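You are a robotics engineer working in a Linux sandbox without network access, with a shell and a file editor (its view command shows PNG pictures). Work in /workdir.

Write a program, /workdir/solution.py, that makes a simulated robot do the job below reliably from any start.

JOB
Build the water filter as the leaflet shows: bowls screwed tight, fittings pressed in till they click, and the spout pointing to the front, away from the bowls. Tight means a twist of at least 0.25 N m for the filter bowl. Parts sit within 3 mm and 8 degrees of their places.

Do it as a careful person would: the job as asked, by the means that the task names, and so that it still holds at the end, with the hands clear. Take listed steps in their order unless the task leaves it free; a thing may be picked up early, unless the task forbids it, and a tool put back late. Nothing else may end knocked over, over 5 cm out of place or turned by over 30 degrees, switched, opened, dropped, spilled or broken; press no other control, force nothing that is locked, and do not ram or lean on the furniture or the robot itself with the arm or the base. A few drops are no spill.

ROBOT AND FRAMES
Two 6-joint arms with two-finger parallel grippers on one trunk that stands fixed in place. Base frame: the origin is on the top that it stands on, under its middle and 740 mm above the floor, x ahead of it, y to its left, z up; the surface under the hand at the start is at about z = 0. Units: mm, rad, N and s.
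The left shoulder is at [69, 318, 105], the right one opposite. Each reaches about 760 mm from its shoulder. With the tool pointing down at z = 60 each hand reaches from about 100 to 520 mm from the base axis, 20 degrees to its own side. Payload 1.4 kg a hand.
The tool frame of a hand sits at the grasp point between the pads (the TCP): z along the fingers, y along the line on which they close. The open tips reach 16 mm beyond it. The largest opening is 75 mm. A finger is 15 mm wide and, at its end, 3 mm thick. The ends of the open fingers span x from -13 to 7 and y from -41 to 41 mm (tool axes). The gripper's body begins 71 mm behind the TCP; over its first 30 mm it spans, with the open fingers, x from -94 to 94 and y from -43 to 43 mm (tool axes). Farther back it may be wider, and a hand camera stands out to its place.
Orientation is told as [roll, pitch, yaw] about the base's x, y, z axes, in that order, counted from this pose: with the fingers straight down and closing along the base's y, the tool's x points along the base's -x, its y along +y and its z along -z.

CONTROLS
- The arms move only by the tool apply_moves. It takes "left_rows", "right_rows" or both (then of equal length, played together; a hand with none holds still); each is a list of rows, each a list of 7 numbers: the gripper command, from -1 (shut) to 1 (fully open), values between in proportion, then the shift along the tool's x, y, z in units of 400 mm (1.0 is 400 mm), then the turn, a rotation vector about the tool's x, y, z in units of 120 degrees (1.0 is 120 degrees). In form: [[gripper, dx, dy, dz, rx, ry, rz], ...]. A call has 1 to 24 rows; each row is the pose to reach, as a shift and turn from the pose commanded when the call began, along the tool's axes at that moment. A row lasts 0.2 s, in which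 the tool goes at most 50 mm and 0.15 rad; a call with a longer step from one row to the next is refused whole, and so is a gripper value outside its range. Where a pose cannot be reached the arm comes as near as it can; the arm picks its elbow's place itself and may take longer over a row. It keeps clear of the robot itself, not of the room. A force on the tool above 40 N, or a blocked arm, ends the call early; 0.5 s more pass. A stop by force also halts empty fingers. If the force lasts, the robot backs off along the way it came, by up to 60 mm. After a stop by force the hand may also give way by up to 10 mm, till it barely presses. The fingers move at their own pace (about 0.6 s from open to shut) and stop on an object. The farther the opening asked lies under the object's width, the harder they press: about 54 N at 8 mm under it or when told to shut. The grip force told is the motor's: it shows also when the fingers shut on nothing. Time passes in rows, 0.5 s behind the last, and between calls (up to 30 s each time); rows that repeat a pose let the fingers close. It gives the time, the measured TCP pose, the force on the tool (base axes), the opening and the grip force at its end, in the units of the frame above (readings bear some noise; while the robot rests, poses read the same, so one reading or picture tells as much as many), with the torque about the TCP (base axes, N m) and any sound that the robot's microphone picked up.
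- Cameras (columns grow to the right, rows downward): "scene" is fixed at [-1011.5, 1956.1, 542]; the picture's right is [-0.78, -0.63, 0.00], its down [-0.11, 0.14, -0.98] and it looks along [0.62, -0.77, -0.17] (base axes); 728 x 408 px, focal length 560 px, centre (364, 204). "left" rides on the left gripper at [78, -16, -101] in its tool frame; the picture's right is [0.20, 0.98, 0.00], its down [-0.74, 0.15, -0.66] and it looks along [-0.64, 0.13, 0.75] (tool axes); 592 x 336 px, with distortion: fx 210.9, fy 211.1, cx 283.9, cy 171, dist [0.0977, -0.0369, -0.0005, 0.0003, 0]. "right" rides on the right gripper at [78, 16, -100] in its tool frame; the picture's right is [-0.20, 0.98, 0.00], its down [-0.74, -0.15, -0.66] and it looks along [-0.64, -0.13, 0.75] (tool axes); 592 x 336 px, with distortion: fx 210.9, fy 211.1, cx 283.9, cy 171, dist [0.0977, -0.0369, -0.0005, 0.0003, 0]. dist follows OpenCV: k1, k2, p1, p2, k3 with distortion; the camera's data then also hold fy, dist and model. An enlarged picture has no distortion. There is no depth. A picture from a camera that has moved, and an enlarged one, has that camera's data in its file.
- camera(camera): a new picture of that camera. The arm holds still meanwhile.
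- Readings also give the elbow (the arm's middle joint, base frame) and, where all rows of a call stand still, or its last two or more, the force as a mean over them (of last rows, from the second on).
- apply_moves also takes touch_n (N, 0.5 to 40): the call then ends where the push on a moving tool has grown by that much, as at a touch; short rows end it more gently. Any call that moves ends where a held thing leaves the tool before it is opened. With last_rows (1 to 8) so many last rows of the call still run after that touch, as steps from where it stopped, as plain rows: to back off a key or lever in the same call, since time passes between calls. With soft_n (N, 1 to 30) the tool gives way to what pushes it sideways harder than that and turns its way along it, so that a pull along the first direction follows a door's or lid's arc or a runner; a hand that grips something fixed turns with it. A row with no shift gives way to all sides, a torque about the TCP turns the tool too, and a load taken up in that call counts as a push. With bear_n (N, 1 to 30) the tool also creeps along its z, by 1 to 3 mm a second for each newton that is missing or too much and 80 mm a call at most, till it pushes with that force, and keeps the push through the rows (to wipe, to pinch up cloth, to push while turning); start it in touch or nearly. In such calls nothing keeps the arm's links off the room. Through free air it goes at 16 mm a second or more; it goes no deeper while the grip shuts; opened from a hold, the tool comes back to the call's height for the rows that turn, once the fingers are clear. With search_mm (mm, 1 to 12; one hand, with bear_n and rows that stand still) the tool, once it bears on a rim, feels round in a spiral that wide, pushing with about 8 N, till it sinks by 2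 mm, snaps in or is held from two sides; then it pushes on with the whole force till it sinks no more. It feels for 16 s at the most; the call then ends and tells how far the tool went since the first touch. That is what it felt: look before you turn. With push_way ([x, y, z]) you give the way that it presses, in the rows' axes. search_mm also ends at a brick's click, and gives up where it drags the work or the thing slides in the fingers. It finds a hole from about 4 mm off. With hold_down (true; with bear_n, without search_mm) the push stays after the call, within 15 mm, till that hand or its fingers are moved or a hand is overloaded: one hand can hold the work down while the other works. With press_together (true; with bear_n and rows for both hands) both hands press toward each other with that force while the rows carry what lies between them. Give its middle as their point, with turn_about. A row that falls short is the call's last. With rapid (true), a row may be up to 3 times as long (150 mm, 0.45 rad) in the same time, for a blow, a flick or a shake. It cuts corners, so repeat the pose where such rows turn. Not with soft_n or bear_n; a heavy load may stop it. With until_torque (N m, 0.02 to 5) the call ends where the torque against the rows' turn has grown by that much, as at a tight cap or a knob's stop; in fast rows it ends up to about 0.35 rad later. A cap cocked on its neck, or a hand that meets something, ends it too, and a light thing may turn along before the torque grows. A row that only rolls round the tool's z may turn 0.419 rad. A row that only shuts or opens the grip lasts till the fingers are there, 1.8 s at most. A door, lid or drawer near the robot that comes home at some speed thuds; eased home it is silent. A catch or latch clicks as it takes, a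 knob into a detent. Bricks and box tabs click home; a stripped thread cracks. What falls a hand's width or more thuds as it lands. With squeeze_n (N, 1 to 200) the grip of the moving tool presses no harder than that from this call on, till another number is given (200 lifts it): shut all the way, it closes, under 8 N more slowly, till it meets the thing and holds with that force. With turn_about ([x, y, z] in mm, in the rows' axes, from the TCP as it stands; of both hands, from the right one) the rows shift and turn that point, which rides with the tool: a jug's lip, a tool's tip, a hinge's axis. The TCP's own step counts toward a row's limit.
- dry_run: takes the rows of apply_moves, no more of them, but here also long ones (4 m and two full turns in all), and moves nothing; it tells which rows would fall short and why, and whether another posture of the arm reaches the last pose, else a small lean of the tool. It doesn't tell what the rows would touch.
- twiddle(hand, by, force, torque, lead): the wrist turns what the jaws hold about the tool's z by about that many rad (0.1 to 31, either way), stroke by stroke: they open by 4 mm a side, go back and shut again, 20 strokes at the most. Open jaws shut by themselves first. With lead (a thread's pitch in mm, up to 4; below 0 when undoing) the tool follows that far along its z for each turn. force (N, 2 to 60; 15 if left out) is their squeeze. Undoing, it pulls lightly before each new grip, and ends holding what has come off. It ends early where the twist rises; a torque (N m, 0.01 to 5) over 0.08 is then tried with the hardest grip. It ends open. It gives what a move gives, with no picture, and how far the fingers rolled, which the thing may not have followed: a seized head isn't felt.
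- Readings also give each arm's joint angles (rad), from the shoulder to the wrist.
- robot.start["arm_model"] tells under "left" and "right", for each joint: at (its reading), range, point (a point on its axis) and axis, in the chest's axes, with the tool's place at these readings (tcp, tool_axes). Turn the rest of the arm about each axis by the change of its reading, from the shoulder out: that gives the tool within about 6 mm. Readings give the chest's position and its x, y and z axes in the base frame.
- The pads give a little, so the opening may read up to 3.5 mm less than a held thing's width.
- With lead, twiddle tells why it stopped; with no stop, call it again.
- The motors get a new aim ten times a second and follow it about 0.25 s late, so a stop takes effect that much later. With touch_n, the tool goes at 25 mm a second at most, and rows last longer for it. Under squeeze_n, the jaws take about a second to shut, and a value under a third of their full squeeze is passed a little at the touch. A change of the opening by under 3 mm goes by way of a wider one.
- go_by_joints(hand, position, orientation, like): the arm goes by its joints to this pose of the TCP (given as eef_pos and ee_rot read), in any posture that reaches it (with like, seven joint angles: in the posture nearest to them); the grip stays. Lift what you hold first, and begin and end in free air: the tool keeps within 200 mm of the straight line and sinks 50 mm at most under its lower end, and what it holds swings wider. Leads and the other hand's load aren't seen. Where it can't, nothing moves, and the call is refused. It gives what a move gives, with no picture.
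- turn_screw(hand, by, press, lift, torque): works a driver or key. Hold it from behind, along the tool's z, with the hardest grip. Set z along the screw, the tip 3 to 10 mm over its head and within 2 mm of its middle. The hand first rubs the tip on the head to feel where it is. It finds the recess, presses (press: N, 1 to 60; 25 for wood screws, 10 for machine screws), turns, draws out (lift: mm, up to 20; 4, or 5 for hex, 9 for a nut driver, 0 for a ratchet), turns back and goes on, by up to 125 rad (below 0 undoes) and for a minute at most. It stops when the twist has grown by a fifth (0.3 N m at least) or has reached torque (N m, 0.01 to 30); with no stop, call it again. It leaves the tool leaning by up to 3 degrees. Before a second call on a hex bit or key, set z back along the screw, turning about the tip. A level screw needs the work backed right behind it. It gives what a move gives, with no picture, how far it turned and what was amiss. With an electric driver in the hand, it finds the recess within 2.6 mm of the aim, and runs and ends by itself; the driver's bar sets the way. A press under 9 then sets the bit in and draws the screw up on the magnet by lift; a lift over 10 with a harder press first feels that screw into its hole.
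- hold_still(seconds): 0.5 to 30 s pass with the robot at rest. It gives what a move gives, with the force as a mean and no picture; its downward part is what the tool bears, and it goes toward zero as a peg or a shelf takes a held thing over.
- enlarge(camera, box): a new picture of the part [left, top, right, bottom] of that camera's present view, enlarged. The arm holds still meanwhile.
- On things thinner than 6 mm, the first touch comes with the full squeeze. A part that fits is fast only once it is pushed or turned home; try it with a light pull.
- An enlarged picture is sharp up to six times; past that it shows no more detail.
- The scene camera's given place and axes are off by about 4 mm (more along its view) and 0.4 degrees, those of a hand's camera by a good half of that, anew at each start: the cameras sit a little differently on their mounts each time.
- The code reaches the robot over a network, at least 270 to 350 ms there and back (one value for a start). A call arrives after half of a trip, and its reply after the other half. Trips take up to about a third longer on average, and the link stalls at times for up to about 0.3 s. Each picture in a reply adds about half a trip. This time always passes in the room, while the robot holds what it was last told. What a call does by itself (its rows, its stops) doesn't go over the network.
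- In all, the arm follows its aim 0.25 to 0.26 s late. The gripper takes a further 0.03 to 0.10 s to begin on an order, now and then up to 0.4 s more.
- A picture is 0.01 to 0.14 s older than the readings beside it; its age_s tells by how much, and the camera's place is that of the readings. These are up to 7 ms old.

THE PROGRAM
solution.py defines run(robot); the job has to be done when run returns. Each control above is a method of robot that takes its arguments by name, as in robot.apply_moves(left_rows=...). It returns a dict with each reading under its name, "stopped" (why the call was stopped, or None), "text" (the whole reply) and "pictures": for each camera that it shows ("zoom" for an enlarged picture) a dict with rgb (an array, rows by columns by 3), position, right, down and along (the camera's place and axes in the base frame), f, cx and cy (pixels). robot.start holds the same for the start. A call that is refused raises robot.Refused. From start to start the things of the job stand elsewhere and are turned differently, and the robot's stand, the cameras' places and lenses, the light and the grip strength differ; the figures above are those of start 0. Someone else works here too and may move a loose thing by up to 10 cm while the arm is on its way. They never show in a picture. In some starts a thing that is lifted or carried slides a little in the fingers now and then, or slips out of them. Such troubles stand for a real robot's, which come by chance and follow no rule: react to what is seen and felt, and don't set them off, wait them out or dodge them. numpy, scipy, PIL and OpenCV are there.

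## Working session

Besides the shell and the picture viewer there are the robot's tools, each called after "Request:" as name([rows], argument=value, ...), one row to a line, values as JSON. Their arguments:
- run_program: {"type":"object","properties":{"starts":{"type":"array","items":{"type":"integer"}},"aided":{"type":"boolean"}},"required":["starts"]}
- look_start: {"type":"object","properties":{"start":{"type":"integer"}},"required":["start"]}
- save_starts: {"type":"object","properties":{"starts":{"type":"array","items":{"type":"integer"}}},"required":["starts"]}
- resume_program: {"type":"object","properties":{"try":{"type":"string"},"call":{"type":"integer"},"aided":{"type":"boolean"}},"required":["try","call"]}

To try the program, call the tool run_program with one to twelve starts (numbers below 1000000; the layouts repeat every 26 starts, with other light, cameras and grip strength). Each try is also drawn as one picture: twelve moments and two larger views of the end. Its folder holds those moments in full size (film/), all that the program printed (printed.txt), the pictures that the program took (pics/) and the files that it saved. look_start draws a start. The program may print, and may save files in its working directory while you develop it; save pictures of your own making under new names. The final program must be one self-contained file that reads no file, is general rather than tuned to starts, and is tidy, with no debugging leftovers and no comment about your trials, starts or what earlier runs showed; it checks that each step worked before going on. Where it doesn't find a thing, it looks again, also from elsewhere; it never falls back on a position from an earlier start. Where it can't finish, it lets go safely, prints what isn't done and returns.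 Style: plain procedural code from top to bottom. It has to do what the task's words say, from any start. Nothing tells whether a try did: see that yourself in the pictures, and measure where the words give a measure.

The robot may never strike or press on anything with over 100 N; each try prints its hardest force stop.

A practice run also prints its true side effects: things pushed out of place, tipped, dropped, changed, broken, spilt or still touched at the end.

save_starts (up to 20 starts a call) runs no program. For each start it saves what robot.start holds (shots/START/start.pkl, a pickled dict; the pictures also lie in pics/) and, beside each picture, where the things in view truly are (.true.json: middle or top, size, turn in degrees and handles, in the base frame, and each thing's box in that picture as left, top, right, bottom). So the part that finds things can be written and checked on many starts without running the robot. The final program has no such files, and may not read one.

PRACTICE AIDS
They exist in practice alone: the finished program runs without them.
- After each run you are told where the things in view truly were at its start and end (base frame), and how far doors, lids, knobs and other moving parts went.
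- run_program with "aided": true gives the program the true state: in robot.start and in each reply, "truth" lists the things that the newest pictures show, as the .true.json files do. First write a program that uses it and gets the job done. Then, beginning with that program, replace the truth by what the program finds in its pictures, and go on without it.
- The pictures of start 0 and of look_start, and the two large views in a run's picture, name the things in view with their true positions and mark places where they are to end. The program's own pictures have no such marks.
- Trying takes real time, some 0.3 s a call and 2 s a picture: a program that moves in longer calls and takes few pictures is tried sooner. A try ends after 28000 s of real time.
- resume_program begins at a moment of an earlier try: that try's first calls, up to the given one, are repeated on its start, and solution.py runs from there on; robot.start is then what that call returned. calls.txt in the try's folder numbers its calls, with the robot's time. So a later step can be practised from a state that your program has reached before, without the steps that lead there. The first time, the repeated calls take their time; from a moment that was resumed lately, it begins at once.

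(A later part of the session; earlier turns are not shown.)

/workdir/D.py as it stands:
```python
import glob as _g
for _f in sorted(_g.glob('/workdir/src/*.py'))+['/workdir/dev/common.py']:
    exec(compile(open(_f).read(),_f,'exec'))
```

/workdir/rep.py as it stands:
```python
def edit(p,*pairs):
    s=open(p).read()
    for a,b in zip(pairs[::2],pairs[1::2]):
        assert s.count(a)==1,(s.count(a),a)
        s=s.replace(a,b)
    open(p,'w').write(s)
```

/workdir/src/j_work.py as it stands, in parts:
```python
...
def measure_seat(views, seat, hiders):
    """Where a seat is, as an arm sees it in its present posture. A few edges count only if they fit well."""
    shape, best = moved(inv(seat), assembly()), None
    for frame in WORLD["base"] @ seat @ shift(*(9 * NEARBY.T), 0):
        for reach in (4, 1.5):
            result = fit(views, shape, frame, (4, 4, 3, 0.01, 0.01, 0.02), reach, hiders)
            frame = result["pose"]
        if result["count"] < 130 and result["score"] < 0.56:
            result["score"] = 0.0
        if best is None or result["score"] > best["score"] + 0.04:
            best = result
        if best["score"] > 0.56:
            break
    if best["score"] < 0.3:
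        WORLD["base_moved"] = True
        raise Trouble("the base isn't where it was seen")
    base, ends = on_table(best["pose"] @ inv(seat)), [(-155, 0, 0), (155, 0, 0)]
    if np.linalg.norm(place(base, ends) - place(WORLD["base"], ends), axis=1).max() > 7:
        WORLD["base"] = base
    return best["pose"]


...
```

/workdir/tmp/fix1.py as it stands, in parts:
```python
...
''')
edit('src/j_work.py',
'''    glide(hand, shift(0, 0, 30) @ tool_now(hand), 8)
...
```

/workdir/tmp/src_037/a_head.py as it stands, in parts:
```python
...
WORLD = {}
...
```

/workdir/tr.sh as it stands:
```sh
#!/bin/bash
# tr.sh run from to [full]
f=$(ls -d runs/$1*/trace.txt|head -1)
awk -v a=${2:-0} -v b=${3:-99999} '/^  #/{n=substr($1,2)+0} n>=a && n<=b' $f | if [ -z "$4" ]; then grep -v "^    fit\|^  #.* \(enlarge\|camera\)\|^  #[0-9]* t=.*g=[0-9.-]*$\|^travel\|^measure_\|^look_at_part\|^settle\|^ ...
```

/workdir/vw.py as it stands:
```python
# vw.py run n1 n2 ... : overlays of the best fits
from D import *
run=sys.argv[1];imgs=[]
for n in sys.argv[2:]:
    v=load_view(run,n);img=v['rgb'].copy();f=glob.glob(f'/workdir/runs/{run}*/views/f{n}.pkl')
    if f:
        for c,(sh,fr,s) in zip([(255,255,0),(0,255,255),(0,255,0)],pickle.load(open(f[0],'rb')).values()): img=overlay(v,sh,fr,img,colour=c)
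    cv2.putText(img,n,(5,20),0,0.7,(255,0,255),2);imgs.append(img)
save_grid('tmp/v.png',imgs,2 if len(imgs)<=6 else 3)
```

```bash
cd /workdir; W=120 ./tr.sh 038_start80 | grep -v "^take\|^bring\|^CHECK\|^LAG\|^TURN" | tail -16; echo; W=130 ./tr.sh 038_start82 70 200 | grep -v "^take\|^bring\|^CHECK\|^LAG\|^TURN\|^MATCH\|^SHARE" | cut -c1-130 | head -50; grep "fit 3v" runs/038_start82/trace.txt | awk '{printf "%s ",$4}'
```

```text
lift left
line_up left 98.49999999999999
AT [3,8.8,112.9,0.1,-0.1,-70.1] seat off [0,-0.1,-1.6]
AT [8.1,2.5,108.6,0.2,-0.1,-70] seat off [-5.8,-1.5,-1.4]
AT [-8.4,-9.6,103.1,0.3,-0,-70.5] seat off [0.1,0,3.1]
ENTER True [-0.1 -0.9 -7. ]
line_up left 13.5
AT [-0.6,0.8,22.6,0.8,-0.2,-70.5] seat off [-0.1,-2,1.4]
ENTER True [ 0.3  0.1 -4.5]
screw_on left
RANGE [-80.  50.]
  #126 l n=24 p=[434.8,25.9,114.6] F=[0.3,-1.3,1.3] w=52.5 stopped in row 1
check_seated left bowl
BEST bowl 0.72 447 [-0.6,-0.4,-0.5,-0.2,0.3,0]
PRINT bowl 1: in place
END 331.5

ENTER True [ 0.   0.6 -8.3]
check_seated left cartridge
BEST cartridge 0.90 374 [0.1,-0.1,-0.4,0.4,0,0.7]
PRINT carbon cartridge: in place
PLAN knob red knob 0.81 left lean 28 z 27 from [268.4 -18.3  -0.1] station None
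BEST knob 0.05 212 [10.4,4.2,0.8,-0.3,0.5,0.1]
BEST knob 0.06 203 [-19.6,1.9,-1,0.1,0.1,-0]
PRINT trouble: the knob isn't where it was seen
recover
look_around 110 4
LOOSE bowl/blu(259,-192,54|0)0.00 bowl/blu(362,-168,52|0)0.00 bowl/blu(445,-161,52|0)0.00 cart/ora(425,306,40|0)0.00 ring/red(214,
PLAN knob red knob 0.13 left lean 40 z 30 from [ 227.7 -105.9   12.9] station None
BEST knob 0.78 200 [-0.2,-0.6,-0.7,-1.4,0.6,0.1]
BEST knob 0.80 221 [0.1,1,0.4,1.5,0.2,-0]
lift left
PRINT trouble: the knob can't be placed as it is held
recover
put_aside left
lay_down left
PLAN knob red knob 0.20 left lean 55 z 28 from [487. 510.  13.] station [100.9,536,13,23.5,87.8,-23.5]
BEST knob 0.78 215 [2,2.2,0.5,-0.6,-0.7,-0]
BEST knob 0.79 226 [-0.4,-0.4,1.2,-0.5,0.3,0]
lift left
lay_down left
PLAN knob red knob 0.39 left lean 50 z 26 from [100.9 536.   13. ] station None
BEST knob 0.71 202 [-4.5,2.7,-2.5,0.3,0.6,0]
BEST knob 0.74 219 [-1.4,0.1,0.6,-0.2,-0.1,-0]
lift left
line_up left 12
PRINT trouble: the base isn't where it was seen
recover
find_base
look_around 150 3
line_up left 12
AT [-1.5,-0,21.7,-0,-0.1,-149.7] seat off [2.2,0.1,-1.3]
ENTER False [-0.1  0.9 -2.8]
AT [-2.1,0.7,19.2,0.2,0.4,-150] seat off [2.6,-0.4,0.4]
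ENTER True [-1.1  1.5 -4.4]
  #188 l n=5 p=[415.1,99.1,75.1] F=[-2.6,4.3,10.7] w=24.4 heard: snap
check_seated left knob
BEST knob 0.67 237 [0,-0.1,0.5,-0.1,-0.2,-0]
PRINT red knob: in place
END 408.0
s=0.14 s=0.14 s=0.57 s=0.58 s=0.57 s=0.58 s=0.13 s=0.12 s=0.13 s=0.12 s=0.12 s=0.12 s=0.13 s=0.14 
```

```bash
cd /workdir; grep "PLAN bowl" runs/038_start80/trace.txt; awk '/PLAN bowl/{p=1} p' runs/038_start80/trace.txt | awk '/enlarge/{n=$1} /^    fit 2v/{k++; if(k%2==0) s=s" "substr($4,3)"/"substr($5,3);next} /^AT/{print n, s; s=""; print}' | head -8; ns=$(awk '/PLAN bowl/{p=1} p' runs/038_start80/trace.txt | awk '/enlarge/{n=substr($1,2)} /^AT/{print n-1, n}' | head -3 | tr '\n' ' '); python3 vw.py 038_start80 $ns
```

```text
PLAN bowl blue bowl 0.54 left lean 50 z 75 from [ 419.3 -104.9   -1. ] station None
#43  0.48/26 0.33/28 0.31/32 0.32/15 0.59/16
AT [3.0, 8.8, 112.9, 0.1, -0.1, -70.1] seat off [0.0, -0.1, -1.6]
#46  0.39/38 0.41/22 0.78/24
AT [8.1, 2.5, 108.6, 0.2, -0.1, -70.0] seat off [-5.8, -1.5, -1.4]
#49  0.39/38 0.20/50 0.26/38 0.73/28
AT [-8.4, -9.6, 103.1, 0.3, -0.0, -70.5] seat off [0.1, 0.0, 3.1]
#55  0.71/263
AT [-0.6, 0.8, 22.6, 0.8, -0.2, -70.5] seat off [-0.1, -2.0, 1.4]
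```

View /workdir/tmp/v.png

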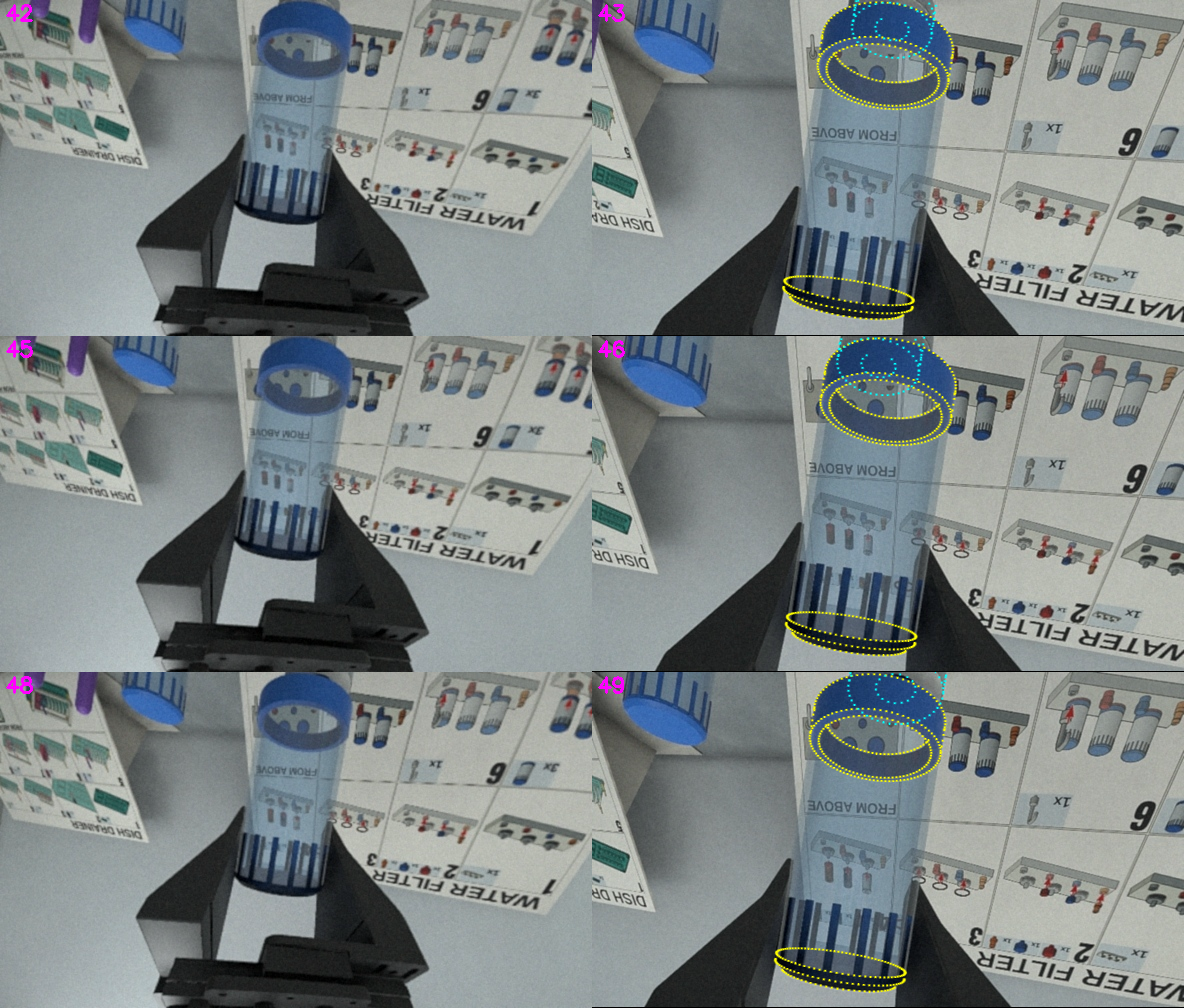

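```bash
cd /workdir; python3 - <<'E'
from rep import edit
edit('src/j_work.py',
'''    """Where a seat is, as an arm sees it in its present posture. A few edges count only if they fit well."""
''','''    """Where a seat is, as an arm sees it in its present posture. If the held part leaves only a few edges in
    view, they can refine the seat's last measured place, but not overrule it."""
''',
'''        if result["count"] < 130 and result["score"] < 0.56:
            result["score"] = 0.0
''','''        if best is None and result["count"] < 130:
            return frame if result["score"] > 0.6 else WORLD["base"] @ seat
''')
E
sed -n '/^def measure_seat/,/^def look_at_work/p' src/j_work.py; ./build.sh dev/trace.py; rm -rf tmp/src_039; cp -r src tmp/src_039; awk 'length>120' src/*.py
for l in 2 3 4 5 9 11 12 14 16 17 25 0; do echo -n "$((104+l)) "; done
```

```text
def measure_seat(views, seat, hiders):
    """Where a seat is, as an arm sees it in its present posture. If the held part leaves only a few edges in
    view, they can refine the seat's last measured place, but not overrule it."""
    shape, best = moved(inv(seat), assembly()), None
    for frame in WORLD["base"] @ seat @ shift(*(9 * NEARBY.T), 0):
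        for reach in (4, 1.5):
            result = fit(views, shape, frame, (4, 4, 3, 0.01, 0.01, 0.02), reach, hiders)
            frame = result["pose"]
        if best is None and result["count"] < 130:
            return frame if result["score"] > 0.6 else WORLD["base"] @ seat
        if best is None or result["score"] > best["score"] + 0.04:
            best = result
        if best["score"] > 0.56:
            break
    if best["score"] < 0.3:
        WORLD["base_moved"] = True
        raise Trouble("the base isn't where it was seen")
    base, ends = on_table(best["pose"] @ inv(seat)), [(-155, 0, 0), (155, 0, 0)]
    if np.linalg.norm(place(base, ends) - place(WORLD["base"], ends), axis=1).max() > 7:
        WORLD["base"] = base
    return best["pose"]


def look_at_work(hand, seat):
106 107 108 109 113 115 116 118 120 121 129 104 
```

Request:
run_program(starts=[106,107,108,109,113,115,116,118,120,121,129,104])

```text
start 106: the program ran to its end; ended at 1597 s after 667 calls; force stops 0; side effects: none; picture: runs/039_start106/film.png
truly, at the start (base frame, mm): filter base middle [443.0, 110.0, 36.0], turned 98.0 degrees; seal ring middle [209.0, 309.0, 23.0], turned 87.0 degrees; sediment cartridge middle [366.0, 309.0, 43.0], turned 78.0 degrees; seal ring middle [205.0, 223.0, 23.0], turned 87.0 degrees; carbon cartridge middle [497.0, 323.0, 43.0], turned -154.0 degrees; seal ring middle [200.0, 137.0, 23.0], turned 87.0 degrees; ceramic cartridge middle [299.0, 335.0, 43.0], turned -64.0 degrees; filter bowl middle [332.0, -155.0, 54.0], turned 101.0 degrees; filter bowl middle [418.0, -105.0, 54.0], turned 80.0 degrees; filter bowl middle [501.0, -165.0, 54.0], turned 102.0 degrees; hose nipple middle [311.0, 13.0, 23.0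], turned -78.0 degrees; blue knob middle [162.0, 60.0, 17.0], turned -62.0 degrees; red knob middle [136.0, -145.0, 17.0], turned -171.0 degrees; spout middle [254.0, -143.0, 73.0], turned 6.0 degrees; corner post middle [410.0, -260.0, 50.0], turned 90.0 degrees; glass peg middle [454.0, -260.0, 60.0], turned 90.0 degrees
truly, at the end (base frame, mm): filter base middle [443.0, 110.0, 36.0], turned 98.0 degrees; seal ring middle [409.0, 194.0, 36.0], turned 55.0 degrees; sediment cartridge middle [434.0, 20.0, 95.0], turned 66.0 degrees; seal ring middle [433.0, 20.0, 36.0], turned 35.0 degrees; carbon cartridge middle [421.0, 106.0, 95.0], turned 139.0 degrees; seal ring middle [421.0, 108.0, 37.0], turned 55.0 degrees; ceramic cartridge middle [409.0, 194.0, 95.0], turned -37.0 degrees; filter bowl middle [421.0, 107.0, 92.0], turned 141.0 degrees; filter bowl middle [434.0, 20.0, 92.0], turned 99.0 degrees; filter bowl middle [408.0, 194.0, 92.0], turned 113.0 degrees; hose nipple middle [501.0, -15.0, 59.0], turned -48.0 degrees; blue knob middle [489.0, 72.0, 53.0], turned -53.0 degrees; red knob middle [476.0, 159.0, 53.0], turned -73.0 degrees; spout middle [486.0, 249.0, 102.0], turned 97.0 degrees; long rail middle [267.0, -560.0, 7.0], turned -90.0 degrees; long rail middle [219.0, -560.0, 7.0], turned -90.0 degrees
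[667] the water filter is built

start 107: the program ran to its end; ended at 2879 s after 1096 calls; force stops 0; side effects: none; picture: runs/039_start107/film.png
truly, at the start (base frame, mm): filter base middle [322.0, 99.0, 36.0], turned -86.0 degrees; seal ring middle [188.0, 314.0, 23.0], turned 89.0 degrees; sediment cartridge middle [269.0, 365.0, 43.0], turned 176.0 degrees; seal ring middle [187.0, 228.0, 23.0], turned 89.0 degrees; carbon cartridge middle [438.0, 262.0, 43.0], turned -13.0 degrees; seal ring middle [186.0, 142.0, 23.0], turned 89.0 degrees; ceramic cartridge middle [93.0, 122.0, 43.0], turned -114.0 degrees; filter bowl middle [290.0, -128.0, 54.0], turned -91.0 degrees; filter bowl middle [365.0, -160.0, 54.0], turned 74.0 degrees; filter bowl middle [441.0, -73.0, 54.0], turned 95.0 degrees; hose nipple middle [118.0, 51.0, 23.0], turned 18.0 degrees; blue knob middle [125.0, 4.0, 17.0], turned -149.0 degrees; red knob middle [34.0, 160.0, 17.0], turned 97.0 degrees; spout middle [178.0, -142.0, 11.0], turned 16.0 degrees; glass peg middle [403.0, -260.0, 60.0], turned 90.0 degrees; corner post middle [360.0, -260.0, 50.0], turned 90.0 degrees
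truly, at the end (base frame, mm): filter base middle [322.0, 100.0, 36.0], turned -87.0 degrees; seal ring middle [349.0, 14.0, 36.0], turned 13.0 degrees; sediment cartridge middle [338.0, 189.0, 95.0], turned 179.0 degrees; seal ring middle [345.0, 101.0, 36.0], turned 52.0 degrees; carbon cartridge middle [343.0, 101.0, 95.0], turned -50.0 degrees; seal ring middle [338.0, 189.0, 36.0], turned 133.0 degrees; ceramic cartridge middle [349.0, 14.0, 95.0], turned 143.0 degrees; filter bowl middle [344.0, 101.0, 92.0], turned -60.0 degrees; filter bowl middle [350.0, 13.0, 92.0], turned 158.0 degrees; filter bowl middle [339.0, 189.0, 92.0], turned 179.0 degrees; hose nipple middle [275.0, 229.0, 59.0], turned 90.0 degrees; blue knob middle [280.0, 141.0, 53.0], turned -35.0 degrees; red knob middle [285.0, 54.0, 53.0], turned 79.0 degrees; spout middle [268.0, -36.0, 102.0], turned -86.0 degrees; long rail middle [217.0, -560.0, 7.0], turned -90.0 degrees; drip tray middle [361.0, -560.0, 11.0], turned -90.0 degrees
[1023] trouble: the fingers don't get round the spout
[1096] the water filter is built

start 108: the simulator could not run this start; take another

start 109: the program ran to its end; ended at 1399 s after 575 calls; force stops 0; side effects: none; picture: runs/039_start109/film.png
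truly, at the start (base frame, mm): filter base middle [392.0, 90.0, 36.0], turned -92.0 degrees; seal ring middle [185.0, 254.0, 23.0], turned 89.0 degrees; sediment cartridge middle [423.0, 290.0, 43.0], turned -43.0 degrees; carbon cartridge middle [517.0, 326.0, 43.0], turned -72.0 degrees; seal ring middle [181.0, 82.0, 23.0], turned 89.0 degrees; ceramic cartridge middle [274.0, 324.0, 43.0], turned 93.0 degrees; filter bowl middle [243.0, -181.0, 54.0], turned 90.0 degrees; filter bowl middle [352.0, -159.0, 54.0], turned -109.0 degrees; filter bowl middle [444.0, -180.0, 54.0], turned 94.0 degrees; hose nipple middle [286.0, 210.0, 23.0], turned 69.0 degrees; blue knob middle [272.0, 62.0, 17.0], turned 71.0 degrees; red knob middle [78.0, 74.0, 17.0], turned -26.0 degrees; spout middle [169.0, -184.0, 73.0], turned -1.0 degrees; glass peg middle [404.0, -260.0, 60.0], turned 92.0 degrees; corner post middle [360.0, -260.0, 50.0], turned 90.0 degrees; glass peg middle [448.0, -260.0, 60.0], turned 90.0 degrees
truly, at the end (base frame, mm): filter base middle [392.0, 90.0, 36.0], turned -92.0 degrees; seal ring middle [398.0, -2.0, 48.0], turned -86.0 degrees; sediment cartridge middle [423.0, 290.0, 43.0], turned -43.0 degrees; seal ring middle [416.0, 178.0, 37.0], turned 107.0 degrees; carbon cartridge middle [517.0, 326.0, 43.0], turned -72.0 degrees; seal ring middle [413.0, 90.0, 37.0], turned 76.0 degrees; ceramic cartridge middle [274.0, 324.0, 43.0], turned 93.0 degrees; filter bowl middle [243.0, -181.0, 54.0], turned 90.0 degrees; filter bowl middle [352.0, -159.0, 54.0], turned -109.0 degrees; filter bowl middle [444.0, -180.0, 54.0], turned 94.0 degrees; hose nipple middle [355.0, 223.0, 59.0], turned -24.0 degrees; blue knob middle [353.0, 135.0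, 53.0], turned -159.0 degrees; red knob middle [350.0, 47.0, 53.0], turned 42.0 degrees; spout middle [169.0, -184.0, 73.0], turned -1.0 degrees; long rail middle [217.0, -560.0, 7.0], turned -90.0 degrees; drip tray middle [361.0, -560.0, 11.0], turned -90.0 degrees
[260] trouble: the ring isn't in its place
[368] trouble: the ring isn't in its place
[430] trouble: no red ring was found
[477] trouble: no red ring was found
[526] trouble: no red ring was found
[574] trouble: no red ring was found
[575] not done: seal ring 3, sediment cartridge, carbon cartridge, ceramic cartridge, bowl 1, bowl 2, bowl 3, spout

start 113: the program ran to its end; ended at 1628 s after 715 calls; force stops 0; side effects: none; picture: runs/039_start113/film.png
truly, at the start (base frame, mm): filter base middle [369.0, 101.0, 36.0], turned -93.0 degrees; seal ring middle [225.0, 278.0, 23.0], turned 88.0 degrees; sediment cartridge middle [554.0, 342.0, 43.0], turned 90.0 degrees; seal ring middle [222.0, 192.0, 23.0], turned 88.0 degrees; carbon cartridge middle [426.0, 303.0, 43.0], turned 159.0 degrees; seal ring middle [219.0, 106.0, 23.0], turned 88.0 degrees; ceramic cartridge middle [324.0, 300.0, 43.0], turned 168.0 degrees; filter bowl middle [292.0, -193.0, 54.0], turned 91.0 degrees; filter bowl middle [370.0, -139.0, 54.0], turned -90.0 degrees; filter bowl middle [457.0, -172.0, 54.0], turned -22.0 degrees; hose nipple middle [150.0, 97.0, 23.0], turned -41.0 degrees; blue knob middle [170.0, -51.0, 17.0], turned 20.0 degrees; red knob middle [65.0, -112.0, 17.0], turned -92.0 degrees; spout middle [229.0, -178.0, 11.0], turned 69.0 degrees; corner post middle [410.0, -261.0, 50.0], turned 90.0 degrees; glass peg middle [454.0, -261.0, 60.0], turned 89.0 degrees
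truly, at the end (base frame, mm): filter base middle [369.0, 101.0, 36.0], turned -93.0 degrees; seal ring middle [385.0, 12.0, 36.0], turned -9.0 degrees; sediment cartridge middle [396.0, 188.0, 95.0], turned 117.0 degrees; seal ring middle [396.0, 188.0, 37.0], turned 45.0 degrees; carbon cartridge middle [391.0, 100.0, 95.0], turned 87.0 degrees; seal ring middle [390.0, 100.0, 37.0], turned 34.0 degrees; ceramic cartridge middle [385.0, 12.0, 95.0], turned 60.0 degrees; filter bowl middle [397.0, 188.0, 92.0], turned 49.0 degrees; filter bowl middle [391.0, 100.0, 92.0], turned -81.0 degrees; filter bowl middle [386.0, 12.0, 92.0], turned -14.0 degrees; hose nipple middle [337.0, 235.0, 59.0], turned 76.0 degrees; blue knob middle [332.0, 147.0, 53.0], turned 16.0 degrees; red knob middle [327.0, 60.0, 53.0], turned 5.0 degrees; spout middle [299.0, -27.0, 102.0], turned -93.0 degrees; orange t-shirt middle [305.0, 695.0, 22.0], its own corners (two of the hem, then the upper outer ends) [[338.0, 715.0, 6.0], [357.0, 704.0, 2.0], [285.0, 748.0, 3.0], [376.0, 647.0, 1.0]], the middle of its top edge [262.0, 678.0, 5.0], 25% lying open; drip tray middle [411.0, -560.0, 11.0], turned -90.0 degrees
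[715] the water filter is built

start 115: the program ran to its end; ended at 553 s after 276 calls; force stops 0; side effects: wf seal0 is still touched; picture: runs/039_start115/film.png
truly, at the start (base frame, mm): filter base middle [358.0, 68.0, 36.0], turned -90.0 degrees; seal ring middle [152.0, 300.0, 23.0], turned 90.0 degrees; sediment cartridge middle [400.0, 288.0, 43.0], turned 68.0 degrees; seal ring middle [153.0, 214.0, 23.0], turned 90.0 degrees; carbon cartridge middle [486.0, 330.0, 43.0], turned -121.0 degrees; seal ring middle [153.0, 128.0, 23.0], turned 90.0 degrees; ceramic cartridge middle [320.0, 284.0, 43.0], turned 166.0 degrees; filter bowl middle [247.0, -181.0, 54.0], turned 88.0 degrees; filter bowl middle [324.0, -192.0, 54.0], turned 102.0 degrees; filter bowl middle [424.0, -172.0, 54.0], turned -161.0 degrees; hose nipple middle [259.0, -2.0, 23.0], turned 138.0 degrees; blue knob middle [182.0, 53.0, 17.0], turned 110.0 degrees; red knob middle [87.0, -6.0, 17.0], turned -97.0 degrees; spout middle [168.0, -165.0, 73.0], turned 3.0 degrees; glass peg middle [404.0, -260.0, 60.0], turned 76.0 degrees; corner post middle [360.0, -260.0, 50.0], turned 90.0 degrees
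truly, at the end (base frame, mm): filter base middle [358.0, 68.0, 36.0], turned -90.0 degrees; seal ring middle [290.0, -574.0, 363.0], turned -101.0 degrees; sediment cartridge middle [400.0, 288.0, 43.0], turned 68.0 degrees; seal ring middle [379.0, 68.0, 37.0], turned -30.0 degrees; carbon cartridge middle [486.0, 330.0, 43.0], turned -121.0 degrees; seal ring middle [379.0, 157.0, 37.0], turned 70.0 degrees; ceramic cartridge middle [320.0, 284.0, 43.0], turned 166.0 degrees; filter bowl middle [247.0, -181.0, 54.0], turned 88.0 degrees; filter bowl middle [324.0, -192.0, 54.0], turned 102.0 degrees; filter bowl middle [424.0, -172.0, 54.0], turned -161.0 degrees; hose nipple middle [317.0, 200.0, 59.0], turned 168.0 degrees; blue knob middle [318.0, 112.0, 53.0], turned 61.0 degrees; red knob middle [318.0, 24.0, 53.0], turned 33.0 degrees; spout middle [168.0, -165.0, 73.0], turned 3.0 degrees; long rail middle [217.0, -560.0, 7.0], turned -90.0 degrees; drip tray middle [361.0, -560.0, 11.0], turned -90.0 degrees
[257] trouble: the right arm ended short of its goal: it lags far behind
[258] trouble: the ring can't be placed as it is held
[259] trouble: the ring can't be placed as it is held
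[260] trouble: the ring can't be placed as it is held
[261] trouble: the ring can't be placed as it is held
[262] trouble: the ring can't be placed as it is held
[263] trouble: the ring can't be placed as it is held
[264] trouble: the ring can't be placed as it is held
[265] trouble: the ring can't be placed as it is held
[266] trouble: the ring can't be placed as it is held
[267] trouble: the ring can't be placed as it is held
[268] trouble: the ring can't be placed as it is held
[269] trouble: the ring can't be placed as it is held
[270] trouble: the ring can't be placed as it is held
[271] trouble: the ring can't be placed as it is held
[272] trouble: the ring can't be placed as it is held
[273] trouble: the ring can't be placed as it is held
[273] trouble: the ring can't be placed as it is held
[273] trouble: the ring can't be placed as it is held
[276] not done: seal ring 3, sediment cartridge, carbon cartridge, ceramic cartridge, bowl 1, bowl 2, bowl 3, spout

start 116: the program ran to its end; ended at 1651 s after 696 calls; force stops 0; side effects: none; picture: runs/039_start116/film.png
truly, at the start (base frame, mm): filter base middle [397.0, 166.0, 36.0], turned -98.0 degrees; seal ring middle [247.0, 336.0, 23.0], turned 90.0 degrees; sediment cartridge middle [554.0, 393.0, 43.0], turned -53.0 degrees; seal ring middle [247.0, 250.0, 23.0], turned 90.0 degrees; carbon cartridge middle [409.0, 379.0, 43.0], turned -4.0 degrees; seal ring middle [247.0, 164.0, 23.0], turned 90.0 degrees; ceramic cartridge middle [344.0, 396.0, 43.0], turned 171.0 degrees; filter bowl middle [321.0, -128.0, 54.0], turned 118.0 degrees; filter bowl middle [405.0, -114.0, 54.0], turned 80.0 degrees; filter bowl middle [494.0, -121.0, 54.0], turned -173.0 degrees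; hose nipple middle [256.0, -144.0, 23.0], turned -97.0 degrees; blue knob middle [158.0, 249.0, 17.0], turned 38.0 degrees; spout middle [160.0, -85.0, 11.0], turned 0.0 degrees; corner post middle [410.0, -210.0, 50.0], turned 90.0 degrees; short rail middle [396.0, -313.0, 7.0], turned 0.0 degrees; glass peg middle [454.0, -210.0, 60.0], turned 90.0 degrees
truly, at the end (base frame, mm): filter base middle [397.0, 166.0, 36.0], turned -98.0 degrees; seal ring middle [406.0, 76.0, 37.0], turned 32.0 degrees; sediment cartridge middle [430.0, 250.0, 95.0], turned -51.0 degrees; seal ring middle [418.0, 163.0, 37.0], turned 73.0 degrees; carbon cartridge middle [418.0, 163.0, 95.0], turned -59.0 degrees; seal ring middle [430.0, 251.0, 37.0], turned 92.0 degrees; ceramic cartridge middle [406.0, 76.0, 95.0], turned 178.0 degrees; filter bowl middle [430.0, 250.0, 92.0], turned 143.0 degrees; filter bowl middle [418.0, 163.0, 92.0], turned 114.0 degrees; filter bowl middle [406.0, 76.0, 92.0], turned -108.0 degrees; hose nipple middle [375.0, 302.0, 59.0], turned -86.0 degrees; blue knob middle [363.0, 215.0, 53.0], turned 0.0 degrees; red knob middle [351.0, 128.0, 53.0], turned 81.0 degrees; spout middle [317.0, 44.0, 102.0], turned -98.0 degrees; plate hoop middle [316.0, -758.0, 47.0], turned 0.0 degrees; long rail middle [267.0, -510.0, 7.0], turned -90.0 degrees
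[696] the water filter is built

start 118: the program ran to its end; ended at 1623 s after 688 calls; force stops 0; side effects: none; picture: runs/039_start118/film.png
truly, at the start (base frame, mm): filter base middle [452.0, 207.0, 36.0], turned -94.0 degrees; seal ring middle [240.0, 448.0, 23.0], turned 92.0 degrees; sediment cartridge middle [349.0, 489.0, 43.0], turned -133.0 degrees; seal ring middle [243.0, 362.0, 23.0], turned 92.0 degrees; carbon cartridge middle [423.0, 408.0, 43.0], turned -132.0 degrees; seal ring middle [245.0, 276.0, 23.0], turned 92.0 degrees; ceramic cartridge middle [552.0, 486.0, 43.0], turned 56.0 degrees; filter bowl middle [334.0, -36.0, 54.0], turned 91.0 degrees; filter bowl middle [408.0, -28.0, 54.0], turned 97.0 degrees; filter bowl middle [490.0, -22.0, 54.0], turned 79.0 degrees; hose nipple middle [302.0, 110.0, 23.0], turned 123.0 degrees; red knob middle [158.0, 433.0, 17.0], turned 118.0 degrees; spout middle [240.0, 33.0, 73.0], turned -3.0 degrees; short rail middle [396.0, -213.0, 7.0], turned 0.0 degrees; drip tray middle [411.0, -410.0, 11.0], turned -90.0 degrees; short rail middle [396.0, -166.0, 7.0], turned 0.0 degrees
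truly, at the end (base frame, mm): filter base middle [453.0, 208.0, 36.0], turned -95.0 degrees; seal ring middle [467.0, 118.0, 37.0], turned 96.0 degrees; sediment cartridge middle [481.0, 294.0, 95.0], turned -102.0 degrees; seal ring middle [474.0, 206.0, 36.0], turned 86.0 degrees; carbon cartridge middle [475.0, 206.0, 95.0], turned -98.0 degrees; seal ring middle [481.0, 293.0, 37.0], turned 78.0 degrees; ceramic cartridge middle [467.0, 118.0, 95.0], turned 40.0 degrees; filter bowl middle [482.0, 293.0, 92.0], turned 30.0 degrees; filter bowl middle [467.0, 118.0, 92.0], turned 71.0 degrees; filter bowl middle [474.0, 206.0, 92.0], turned 84.0 degrees; hose nipple middle [423.0, 342.0, 59.0], turned 169.0 degrees; blue knob middle [416.0, 255.0, 53.0], turned -32.0 degrees; red knob middle [409.0, 167.0, 53.0], turned 32.0 degrees; spout middle [380.0, 81.0, 102.0], turned -95.0 degrees; cutlery cup middle [240.0, -625.0, 40.0], turned -90.0 degrees; plate hoop middle [424.0, -658.0, 47.0], turned 0.0 degrees
[688] the water filter is built

start 120: the program ran to its end; ended at 1536 s after 672 calls; force stops 0; side effects: none; picture: runs/039_start120/film.png
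truly, at the start (base frame, mm): filter base middle [430.0, 102.0, 36.0], turned -98.0 degrees; seal ring middle [188.0, 315.0, 23.0], turned 97.0 degrees; sediment cartridge middle [317.0, 385.0, 43.0], turned -148.0 degrees; seal ring middle [199.0, 230.0, 23.0], turned 97.0 degrees; carbon cartridge middle [516.0, 372.0, 43.0], turned 97.0 degrees; seal ring middle [210.0, 145.0, 23.0], turned 97.0 degrees; ceramic cartridge middle [309.0, 284.0, 43.0], turned 42.0 degrees; filter bowl middle [328.0, -125.0, 54.0], turned 87.0 degrees; filter bowl middle [408.0, -105.0, 54.0], turned 90.0 degrees; filter bowl middle [495.0, -105.0, 54.0], turned 90.0 degrees; hose nipple middle [448.0, -159.0, 23.0], turned -98.0 degrees; red knob middle [307.0, 110.0, 17.0], turned 14.0 degrees; corner post middle [410.0, -210.0, 50.0], turned 90.0 degrees; short rail middle [396.0, -313.0, 7.0], turned 0.0 degrees; glass peg middle [454.0, -210.0, 60.0], turned 90.0 degrees; short rail middle [396.0, -266.0, 7.0], turned 0.0 degrees
truly, at the end (base frame, mm): filter base middle [429.0, 102.0, 36.0], turned -98.0 degrees; seal ring middle [438.0, 12.0, 36.0], turned 8.0 degrees; sediment cartridge middle [463.0, 185.0, 95.0], turned -137.0 degrees; seal ring middle [451.0, 98.0, 37.0], turned 73.0 degrees; carbon cartridge middle [450.0, 98.0, 95.0], turned 101.0 degrees; seal ring middle [463.0, 186.0, 37.0], turned 89.0 degrees; ceramic cartridge middle [438.0, 11.0, 95.0], turned -52.0 degrees; filter bowl middle [451.0, 99.0, 92.0], turned 180.0 degrees; filter bowl middle [463.0, 186.0, 92.0], turned -8.0 degrees; filter bowl middle [439.0, 12.0, 92.0], turned 103.0 degrees; hose nipple middle [408.0, 238.0, 59.0], turned -29.0 degrees; blue knob middle [396.0, 151.0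, 53.0], turned 165.0 degrees; red knob middle [384.0, 64.0, 53.0], turned 26.0 degrees; spout middle [349.0, -20.0, 102.0], turned -97.0 degrees; plate hoop middle [316.0, -758.0, 47.0], turned 0.0 degrees; long rail middle [267.0, -510.0, 7.0], turned -90.0 degrees
[672] the water filter is built

start 121: the program ran to its end; ended at 1539 s after 697 calls; force stops 0; side effects: none; picture: runs/039_start121/film.png
truly, at the start (base frame, mm): filter base middle [423.0, 68.0, 36.0], turned -76.0 degrees; seal ring middle [202.0, 296.0, 23.0], turned 109.0 degrees; sediment cartridge middle [497.0, 285.0, 43.0], turned 87.0 degrees; seal ring middle [230.0, 215.0, 23.0], turned 109.0 degrees; carbon cartridge middle [402.0, 270.0, 43.0], turned -97.0 degrees; seal ring middle [258.0, 133.0, 23.0], turned 109.0 degrees; ceramic cartridge middle [440.0, 369.0, 43.0], turned -58.0 degrees; filter bowl middle [326.0, -172.0, 54.0], turned -137.0 degrees; filter bowl middle [413.0, -183.0, 54.0], turned 7.0 degrees; filter bowl middle [493.0, -171.0, 54.0], turned 90.0 degrees; hose nipple middle [140.0, -94.0, 23.0], turned -170.0 degrees; red knob middle [278.0, 8.0, 17.0], turned -10.0 degrees; corner post middle [410.0, -260.0, 50.0], turned 90.0 degrees; glass peg middle [454.0, -260.0, 60.0], turned 90.0 degrees; corner post middle [366.0, -260.0, 50.0], turned 90.0 degrees; corner post middle [322.0, -260.0, 50.0], turned 90.0 degrees
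truly, at the end (base frame, mm): filter base middle [424.0, 69.0, 36.0], turned -76.0 degrees; seal ring middle [466.0, -11.0, 36.0], turned 32.0 degrees; sediment cartridge middle [425.0, 159.0, 95.0], turned 111.0 degrees; seal ring middle [446.0, 73.0, 37.0], turned 62.0 degrees; carbon cartridge middle [445.0, 73.0, 95.0], turned -90.0 degrees; seal ring middle [424.0, 159.0, 37.0], turned 92.0 degrees; ceramic cartridge middle [466.0, -11.0, 95.0], turned -161.0 degrees; filter bowl middle [424.0, 159.0, 92.0], turned -62.0 degrees; filter bowl middle [445.0, 74.0, 92.0], turned 54.0 degrees; filter bowl middle [466.0, -12.0, 92.0], turned -165.0 degrees; hose nipple middle [354.0, 187.0, 59.0], turned -117.0 degrees; blue knob middle [375.0, 102.0, 53.0], turned -126.0 degrees; red knob middle [395.0, 16.0, 53.0], turned 54.0 degrees; spout middle [395.0, -74.0, 102.0], turned -77.0 degrees; long rail middle [267.0, -560.0, 7.0], turned -90.0 degrees; long rail middle [219.0, -560.0, 7.0], turned -90.0 degrees
[210] trouble: the right arm ended short of its goal: right hand out of reach, approached as far as the arm can: row 1 (row 1: the arm would meet the other arm; short by 9.0 mm and 0.017 rad)
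[216] trouble: the right arm ended short of its goal: right hand out of reach, approached as far as the arm can: row 4 (row 4: the arm would meet the other arm; short by 8.0 mm and 0.0 rad)
[697] the water filter is built

start 129: the program ran to its end; ended at 1564 s after 668 calls; force stops 0; side effects: none; picture: runs/039_start129/film.png
truly, at the start (base frame, mm): filter base middle [357.0, 317.0, 36.0], turned -90.0 degrees; seal ring middle [230.0, 536.0, 23.0], turned 92.0 degrees; sediment cartridge middle [408.0, 532.0, 43.0], turned 140.0 degrees; seal ring middle [233.0, 450.0, 23.0], turned 92.0 degrees; carbon cartridge middle [341.0, 550.0, 43.0], turned -113.0 degrees; seal ring middle [236.0, 364.0, 23.0], turned 92.0 degrees; ceramic cartridge middle [483.0, 539.0, 43.0], turned 30.0 degrees; filter bowl middle [321.0, 95.0, 54.0], turned 90.0 degrees; filter bowl middle [416.0, 108.0, 54.0], turned 85.0 degrees; filter bowl middle [540.0, 75.0, 54.0], turned 73.0 degrees; hose nipple middle [123.0, 416.0, 23.0], turned -56.0 degrees; blue knob middle [145.0, 303.0, 17.0], turned 171.0 degrees; red knob middle [380.0, 37.0, 17.0], turned -77.0 degrees; spout middle [253.0, 92.0, 73.0], turned -1.0 degrees; drip tray middle [411.0, -310.0, 11.0], turned -90.0 degrees; long rail middle [267.0, -310.0, 7.0], turned -90.0 degrees
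truly, at the end (base frame, mm): filter base middle [357.0, 317.0, 36.0], turned -90.0 degrees; seal ring middle [378.0, 405.0, 37.0], turned 132.0 degrees; sediment cartridge middle [378.0, 406.0, 95.0], turned -169.0 degrees; seal ring middle [379.0, 230.0, 37.0], turned 50.0 degrees; carbon cartridge middle [378.0, 317.0, 95.0], turned 176.0 degrees; seal ring middle [378.0, 317.0, 37.0], turned 112.0 degrees; ceramic cartridge middle [378.0, 230.0, 95.0], turned -20.0 degrees; filter bowl middle [379.0, 229.0, 92.0], turned 90.0 degrees; filter bowl middle [379.0, 405.0, 92.0], turned 57.0 degrees; filter bowl middle [379.0, 317.0, 92.0], turned 85.0 degrees; hose nipple middle [317.0, 449.0, 59.0], turned -117.0 degrees; blue knob middle [317.0, 361.0, 53.0], turned 26.0 degrees; red knob middle [317.0, 273.0, 53.0], turned 63.0 degrees; spout middle [295.0, 185.0, 102.0], turned -90.0 degrees; plate hoop middle [352.0, -558.0, 47.0], turned 0.0 degrees; plate hoop middle [388.0, -558.0, 47.0], turned 0.0 degrees
[668] the water filter is built

start 104: the program ran to its end; ended at 1529 s after 657 calls; force stops 0; side effects: none; picture: runs/039_start104/film.png
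truly, at the start (base frame, mm): filter base middle [454.0, 325.0, 36.0], turned -87.0 degrees; seal ring middle [246.0, 541.0, 23.0], turned 90.0 degrees; sediment cartridge middle [398.0, 526.0, 43.0], turned -98.0 degrees; seal ring middle [246.0, 455.0, 23.0], turned 90.0 degrees; carbon cartridge middle [458.0, 553.0, 43.0], turned -100.0 degrees; seal ring middle [246.0, 369.0, 23.0], turned 90.0 degrees; ceramic cartridge middle [127.0, 449.0, 43.0], turned 128.0 degrees; filter bowl middle [311.0, 137.0, 54.0], turned 87.0 degrees; filter bowl middle [423.0, 88.0, 54.0], turned 90.0 degrees; filter bowl middle [543.0, 88.0, 54.0], turned 116.0 degrees; hose nipple middle [172.0, 57.0, 23.0], turned -89.0 degrees; blue knob middle [161.0, 324.0, 17.0], turned 36.0 degrees; red knob middle [69.0, 135.0, 17.0], turned 93.0 degrees; spout middle [223.0, 124.0, 73.0], turned -1.0 degrees; drip tray middle [411.0, -310.0, 11.0], turned -90.0 degrees; long rail middle [267.0, -310.0, 7.0], turned -90.0 degrees
truly, at the end (base frame, mm): filter base middle [454.0, 325.0, 36.0], turned -87.0 degrees; seal ring middle [472.0, 413.0, 36.0], turned 153.0 degrees; sediment cartridge middle [471.0, 414.0, 95.0], turned -86.0 degrees; seal ring middle [479.0, 238.0, 37.0], turned -67.0 degrees; carbon cartridge middle [475.0, 326.0, 95.0], turned -143.0 degrees; seal ring middle [475.0, 325.0, 37.0], turned 123.0 degrees; ceramic cartridge middle [479.0, 239.0, 95.0], turned 25.0 degrees; filter bowl middle [476.0, 326.0, 92.0], turned 84.0 degrees; filter bowl middle [472.0, 414.0, 92.0], turned 161.0 degrees; filter bowl middle [480.0, 238.0, 92.0], turned 172.0 degrees; hose nipple middle [408.0, 455.0, 59.0], turned 34.0 degrees; blue knob middle [412.0, 367.0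, 53.0], turned -123.0 degrees; red knob middle [416.0, 279.0, 53.0], turned 136.0 degrees; spout middle [397.0, 190.0, 102.0], turned -87.0 degrees; plate hoop middle [424.0, -558.0, 47.0], turned 0.0 degrees; plate hoop middle [460.0, -558.0, 47.0], turned 0.0 degrees
[657] the water filter is built
```

```bash
cd /workdir; echo == 109; n=$(grep -n "seal ring 2: in place" runs/039_start109/trace.txt | cut -d: -f1); tail -n +$n runs/039_start109/trace.txt | grep -v "^    fit\|enlarge\|camera\|^measure\|^settle\|^travel\|^MATCH\|^look_at_part" | sed -e 's/ M=\[[^]]*\]//' -e 's/apply //' -e 's/ g=[0-9.-]*//' -e 's/ t=[0-9]*//' -e 's/, /,/g' -e 's/ cpu.*//' | cut -c1-150 | awk '/^  #/{n=substr($1,2)+0; if(n>262 && n<1000) next} {print}' | head -120
```

```text
== 109
PRINT seal ring 2: in place
CHECKPOINT 206 ring red
PLAN ring red ring 0.44 right lean 43 z 12 from [186.3 254.6  18.9] station None
  #207 go_by l n=0 p=[406.9,98.4,120.0] F=[1.2,-1.7,-0.6] w=72.5
  #208 l n=22 p=[277.5,573.5,386.8] F=[1.7,1.2,4.2] w=72.5
take right ring
  #209 r n=24 p=[425.5,59.4,189.2] F=[-4.9,-3.3,-3.5] w=72.0
  #210 r n=6 p=[282.2,175.7,141.3] F=[-4.6,-5.6,-1.2] w=72.0
LAG [0,3,-4,2,1,1]
  #211 r n=7 p=[211.1,218.4,86.6] F=[1.0,0.5,2.6] w=72.0
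BEST ring 0.74 305 [-1.4,0.2,2.3,0.4,0.4,-0.2]
  #213 r n=5 p=[192.3,234.6,68.1] F=[-0.4,-1.6,1.7] w=72.0
BEST ring 0.69 304 [0.6,-0.2,-0.3,-0.2,-0.1,-0.2]
  #215 r n=7 p=[182.3,254.8,44.6] F=[0.0,-3.4,-0.1] w=72.0
  #216 r n=7 p=[178.4,248.8,43.8] F=[-2.1,-7.6,0.3] w=72.0
  #217 r n=7 p=[180.9,253.2,41.5] F=[-3.7,-8.9,-1.7] w=72.0
  #218 r n=7 p=[180.8,250.9,44.0] F=[-1.1,-3.9,0.0] w=72.0
  #219 r n=4 p=[180.9,251.6,44.2] F=[-2.1,-5.4,-0.1] w=53.6
lift right
  #220 r n=6 p=[182.9,252.6,76.7] F=[-3.5,-9.4,-1.9] w=53.6
bring_over right 40
  #222 r n=20 p=[393.5,104.4,207.8] F=[2.8,6.7,2.4] w=53.6
  #223 r n=9 p=[410.7,1.8,96.6] F=[4.3,5.7,0.9] w=53.6
line_up right 18
  #224 r n=5 p=[404.0,8.9,78.5] F=[-0.2,-0.7,2.2] w=53.6
AT [-0.4,-4.2,29.1,0.7,-0.1,-40.3] seat off [0.0,-0.7,-0.9]
  #227 r n=7 p=[406.1,7.6,72.7] F=[0.4,-1.6,1.6] w=53.6
  #228 r n=7 p=[409.0,9.5,73.2] F=[0.9,-0.7,2.1] w=53.6
  #229 r n=8 p=[410.0,8.0,67.9] F=[-3.4,-4.4,4.8] w=53.6
  #230 r n=3 p=[410.8,7.2,67.4] F=[-3.1,-1.5,6.7] w=53.6
LAG [0,3,1,0,-1,-1]
  #231 r n=3 p=[411.1,7.5,67.0] F=[-3.9,-4.1,10.4] w=53.6
LAG [0,3,1,-1,1,0]
ENTER False [-1.   1.3 -0.5]
  #232 r n=6 p=[413.4,9.3,78.2] F=[-0.1,-1.3,-2.2] w=53.6
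AT [-3.1,2.3,27.5,-0.0,0.3,-40.0] seat off [0.1,-0.7,0.6]
  #235 r n=7 p=[407.2,6.0,69.7] F=[0.5,-0.2,2.3] w=53.6
  #236 r n=7 p=[410.2,7.4,75.0] F=[0.3,-0.6,1.3] w=53.6
  #237 r n=7 p=[409.3,9.3,74.8] F=[-0.3,-0.8,2.2] w=53.6
  #238 r n=8 p=[409.2,8.5,67.9] F=[-2.6,-2.7,3.5] w=53.6
  #239 r n=3 p=[410.1,7.8,67.6] F=[-6.2,-5.7,4.1] w=53.6
  #240 r n=3 p=[410.7,7.2,67.1] F=[-2.5,-0.2,7.6] w=53.6
LAG [0,3,1,-2,0,0]
ENTER False [-0.5  0.1 -1.5]
  #241 r n=6 p=[412.5,8.1,74.9] F=[-0.8,0.5,-2.7] w=53.6
AT [-3.0,1.5,23.7,-0.6,0.3,-40.0] seat off [0.5,-0.3,0.9]
  #244 r n=7 p=[407.1,8.4,73.9] F=[-0.1,0.5,1.8] w=53.6
  #245 r n=8 p=[406.9,7.2,65.8] F=[-2.7,-3.2,2.2] w=53.6
  #246 r n=3 p=[407.1,7.2,65.4] F=[-4.3,-5.8,2.8] w=53.6
  #247 r n=3 p=[407.5,6.9,64.8] F=[-2.0,-1.0,7.0] w=53.6
ENTER True [-0.1 -0.3 -4.2]
  #248 r n=5 p=[407.9,6.0,66.6] F=[0.4,3.4,4.8] w=53.6
let_go right
  #249 r n=1 p=[408.0,5.8,66.6] F=[1.2,2.8,1.8] w=53.6
  #250 r n=4 p=[408.0,5.6,66.6] F=[1.1,1.3,-0.7] w=71.5
withdraw right
  #251 r n=8 p=[360.5,7.6,113.8] F=[1.2,-1.1,-2.9] w=71.5
check_seated right ring
BEST ring 0.39 250 [0.1,1.1,6.5,-3.5,0.7,-0.0]
look_around 50 2
  #254 go_by r n=0 p=[360.6,8.2,115.2] F=[0.7,-1.1,-2.8] w=71.5
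  #255 r n=23 p=[278.4,-572.6,376.9] F=[1.9,0.7,-2.2] w=71.5
  #256 l n=24 p=[455.3,-25.8,257.9] F=[-4.1,5.5,-4.6] w=72.5
  #258 l n=24 p=[405.5,79.4,208.6] F=[4.7,-3.7,3.3] w=72.5
  #259 l n=1 p=[405.5,79.5,208.7] F=[3.4,-4.6,3.4] w=72.5
BEST ring 0.39 232 [0.4,-0.7,3.5,0.4,-3.0,0.1]
PRINT trouble: the ring isn't in its place
recover
CHECKPOINT 260 ring red
look_around 110 4
  #261 l n=24 p=[395.6,-40.1,236.6] F=[3.1,-2.5,2.2] w=72.5
find_parts None True
LOOSE bowl/blu(353,-158,52|0)0.00 bowl/blu(445,-180,51|0)0.00 bowl/blu(244,-180,53|0)0.00 cart/whi(424,289,43|0)0.00 cart/bla(519,325,42|1)0.00 cart/o
survey
find_parts None True
SHARE ring 0.53 [416.4   1.1  44.8] tilt 1 
look_around 50 2
SHARE ring 0.37 [412.9   0.3  45.9] tilt 0 close
SHARE ring 0.41 [412.7   0.1  44.8] tilt 1 close
LOOSE bowl/blu(353,-158,52|0)0.00 bowl/blu(445,-180,51|0)0.00 bowl/blu(244,-180,53|0)0.00 cart/whi(424,289,43|0)0.00 cart/bla(519,325,42|1)0.00 cart/o
PLAN ring red ring 0.63 right lean 20 z 13 from [412.7   0.1  42.6] station None
take right ring
BEST ring 0.43 122 [4.2,8.3,-6.0,-1.4,-0.4,0.7]
BEST ring 0.49 52 [3.3,4.8,-2.4,0.5,-0.6,-0.8]
LAG [0,3,1,-3,0,0]
LAG [0,3,1,-3,-1,-1]
lift right
bring_over right 40
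line_up right 18
AT [1.4,-0.7,23.6,-0.3,-0.1,50.2] seat off [-0.0,0.1,1.0]
LAG [0,3,0,-1,1,0]
ENTER False [ 0.9  1.1 -2.4]
AT [-1.5,4.4,29.3,1.3,-0.2,50.5] seat off [0.1,-0.3,0.4]
ENTER False [-0.1  0.1 -1.2]
AT [-0.9,-0.4,23.5,-3.5,2.1,50.6] seat off [-0.2,-0.6,0.4]
ENTER True [ 0.7 -1.1 -5.7]
let_go right
withdraw right
check_seated right ring
BEST ring 0.50 259 [-0.9,-2.8,0.3,1.3,4.6,-0.2]
look_around 50 2
BEST ring 0.33 222 [2.7,-2.0,4.5,-1.3,0.0,0.1]
PRINT trouble: the ring isn't in its place
recover
CHECKPOINT 368 ring red
look_around 110 4
find_parts None True
LOOSE bowl/blu(353,-158,52|0)0.00 bowl/blu(445,-180,51|0)0.00 bowl/blu(244,-180,53|0)0.00 cart/whi(424,289,43|0)0.00 cart/bla(519,325,42|1)0.00 cart/o
survey
find_parts None True
LOOSE bowl/blu(353,-158,52|0)0.00 bowl/blu(445,-180,51|0)0.00 bowl/blu(244,-180,53|0)0.00 cart/whi(424,289,43|0)0.00 cart/bla(519,325,42|1)0.00 cart/o
PRINT trouble: no red ring was found
recover
CHECKPOINT 430 ring red
survey
find_parts None True
LOOSE bowl/blu(353,-158,52|0)0.00 bowl/blu(445,-180,51|0)0.00 bowl/blu(244,-180,53|0)0.00 cart/whi(424,289,43|0)0.00 cart/bla(519,325,42|1)0.00 cart/o
PRINT trouble: no red ring was found
recover
CHECKPOINT 477 ring red
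```

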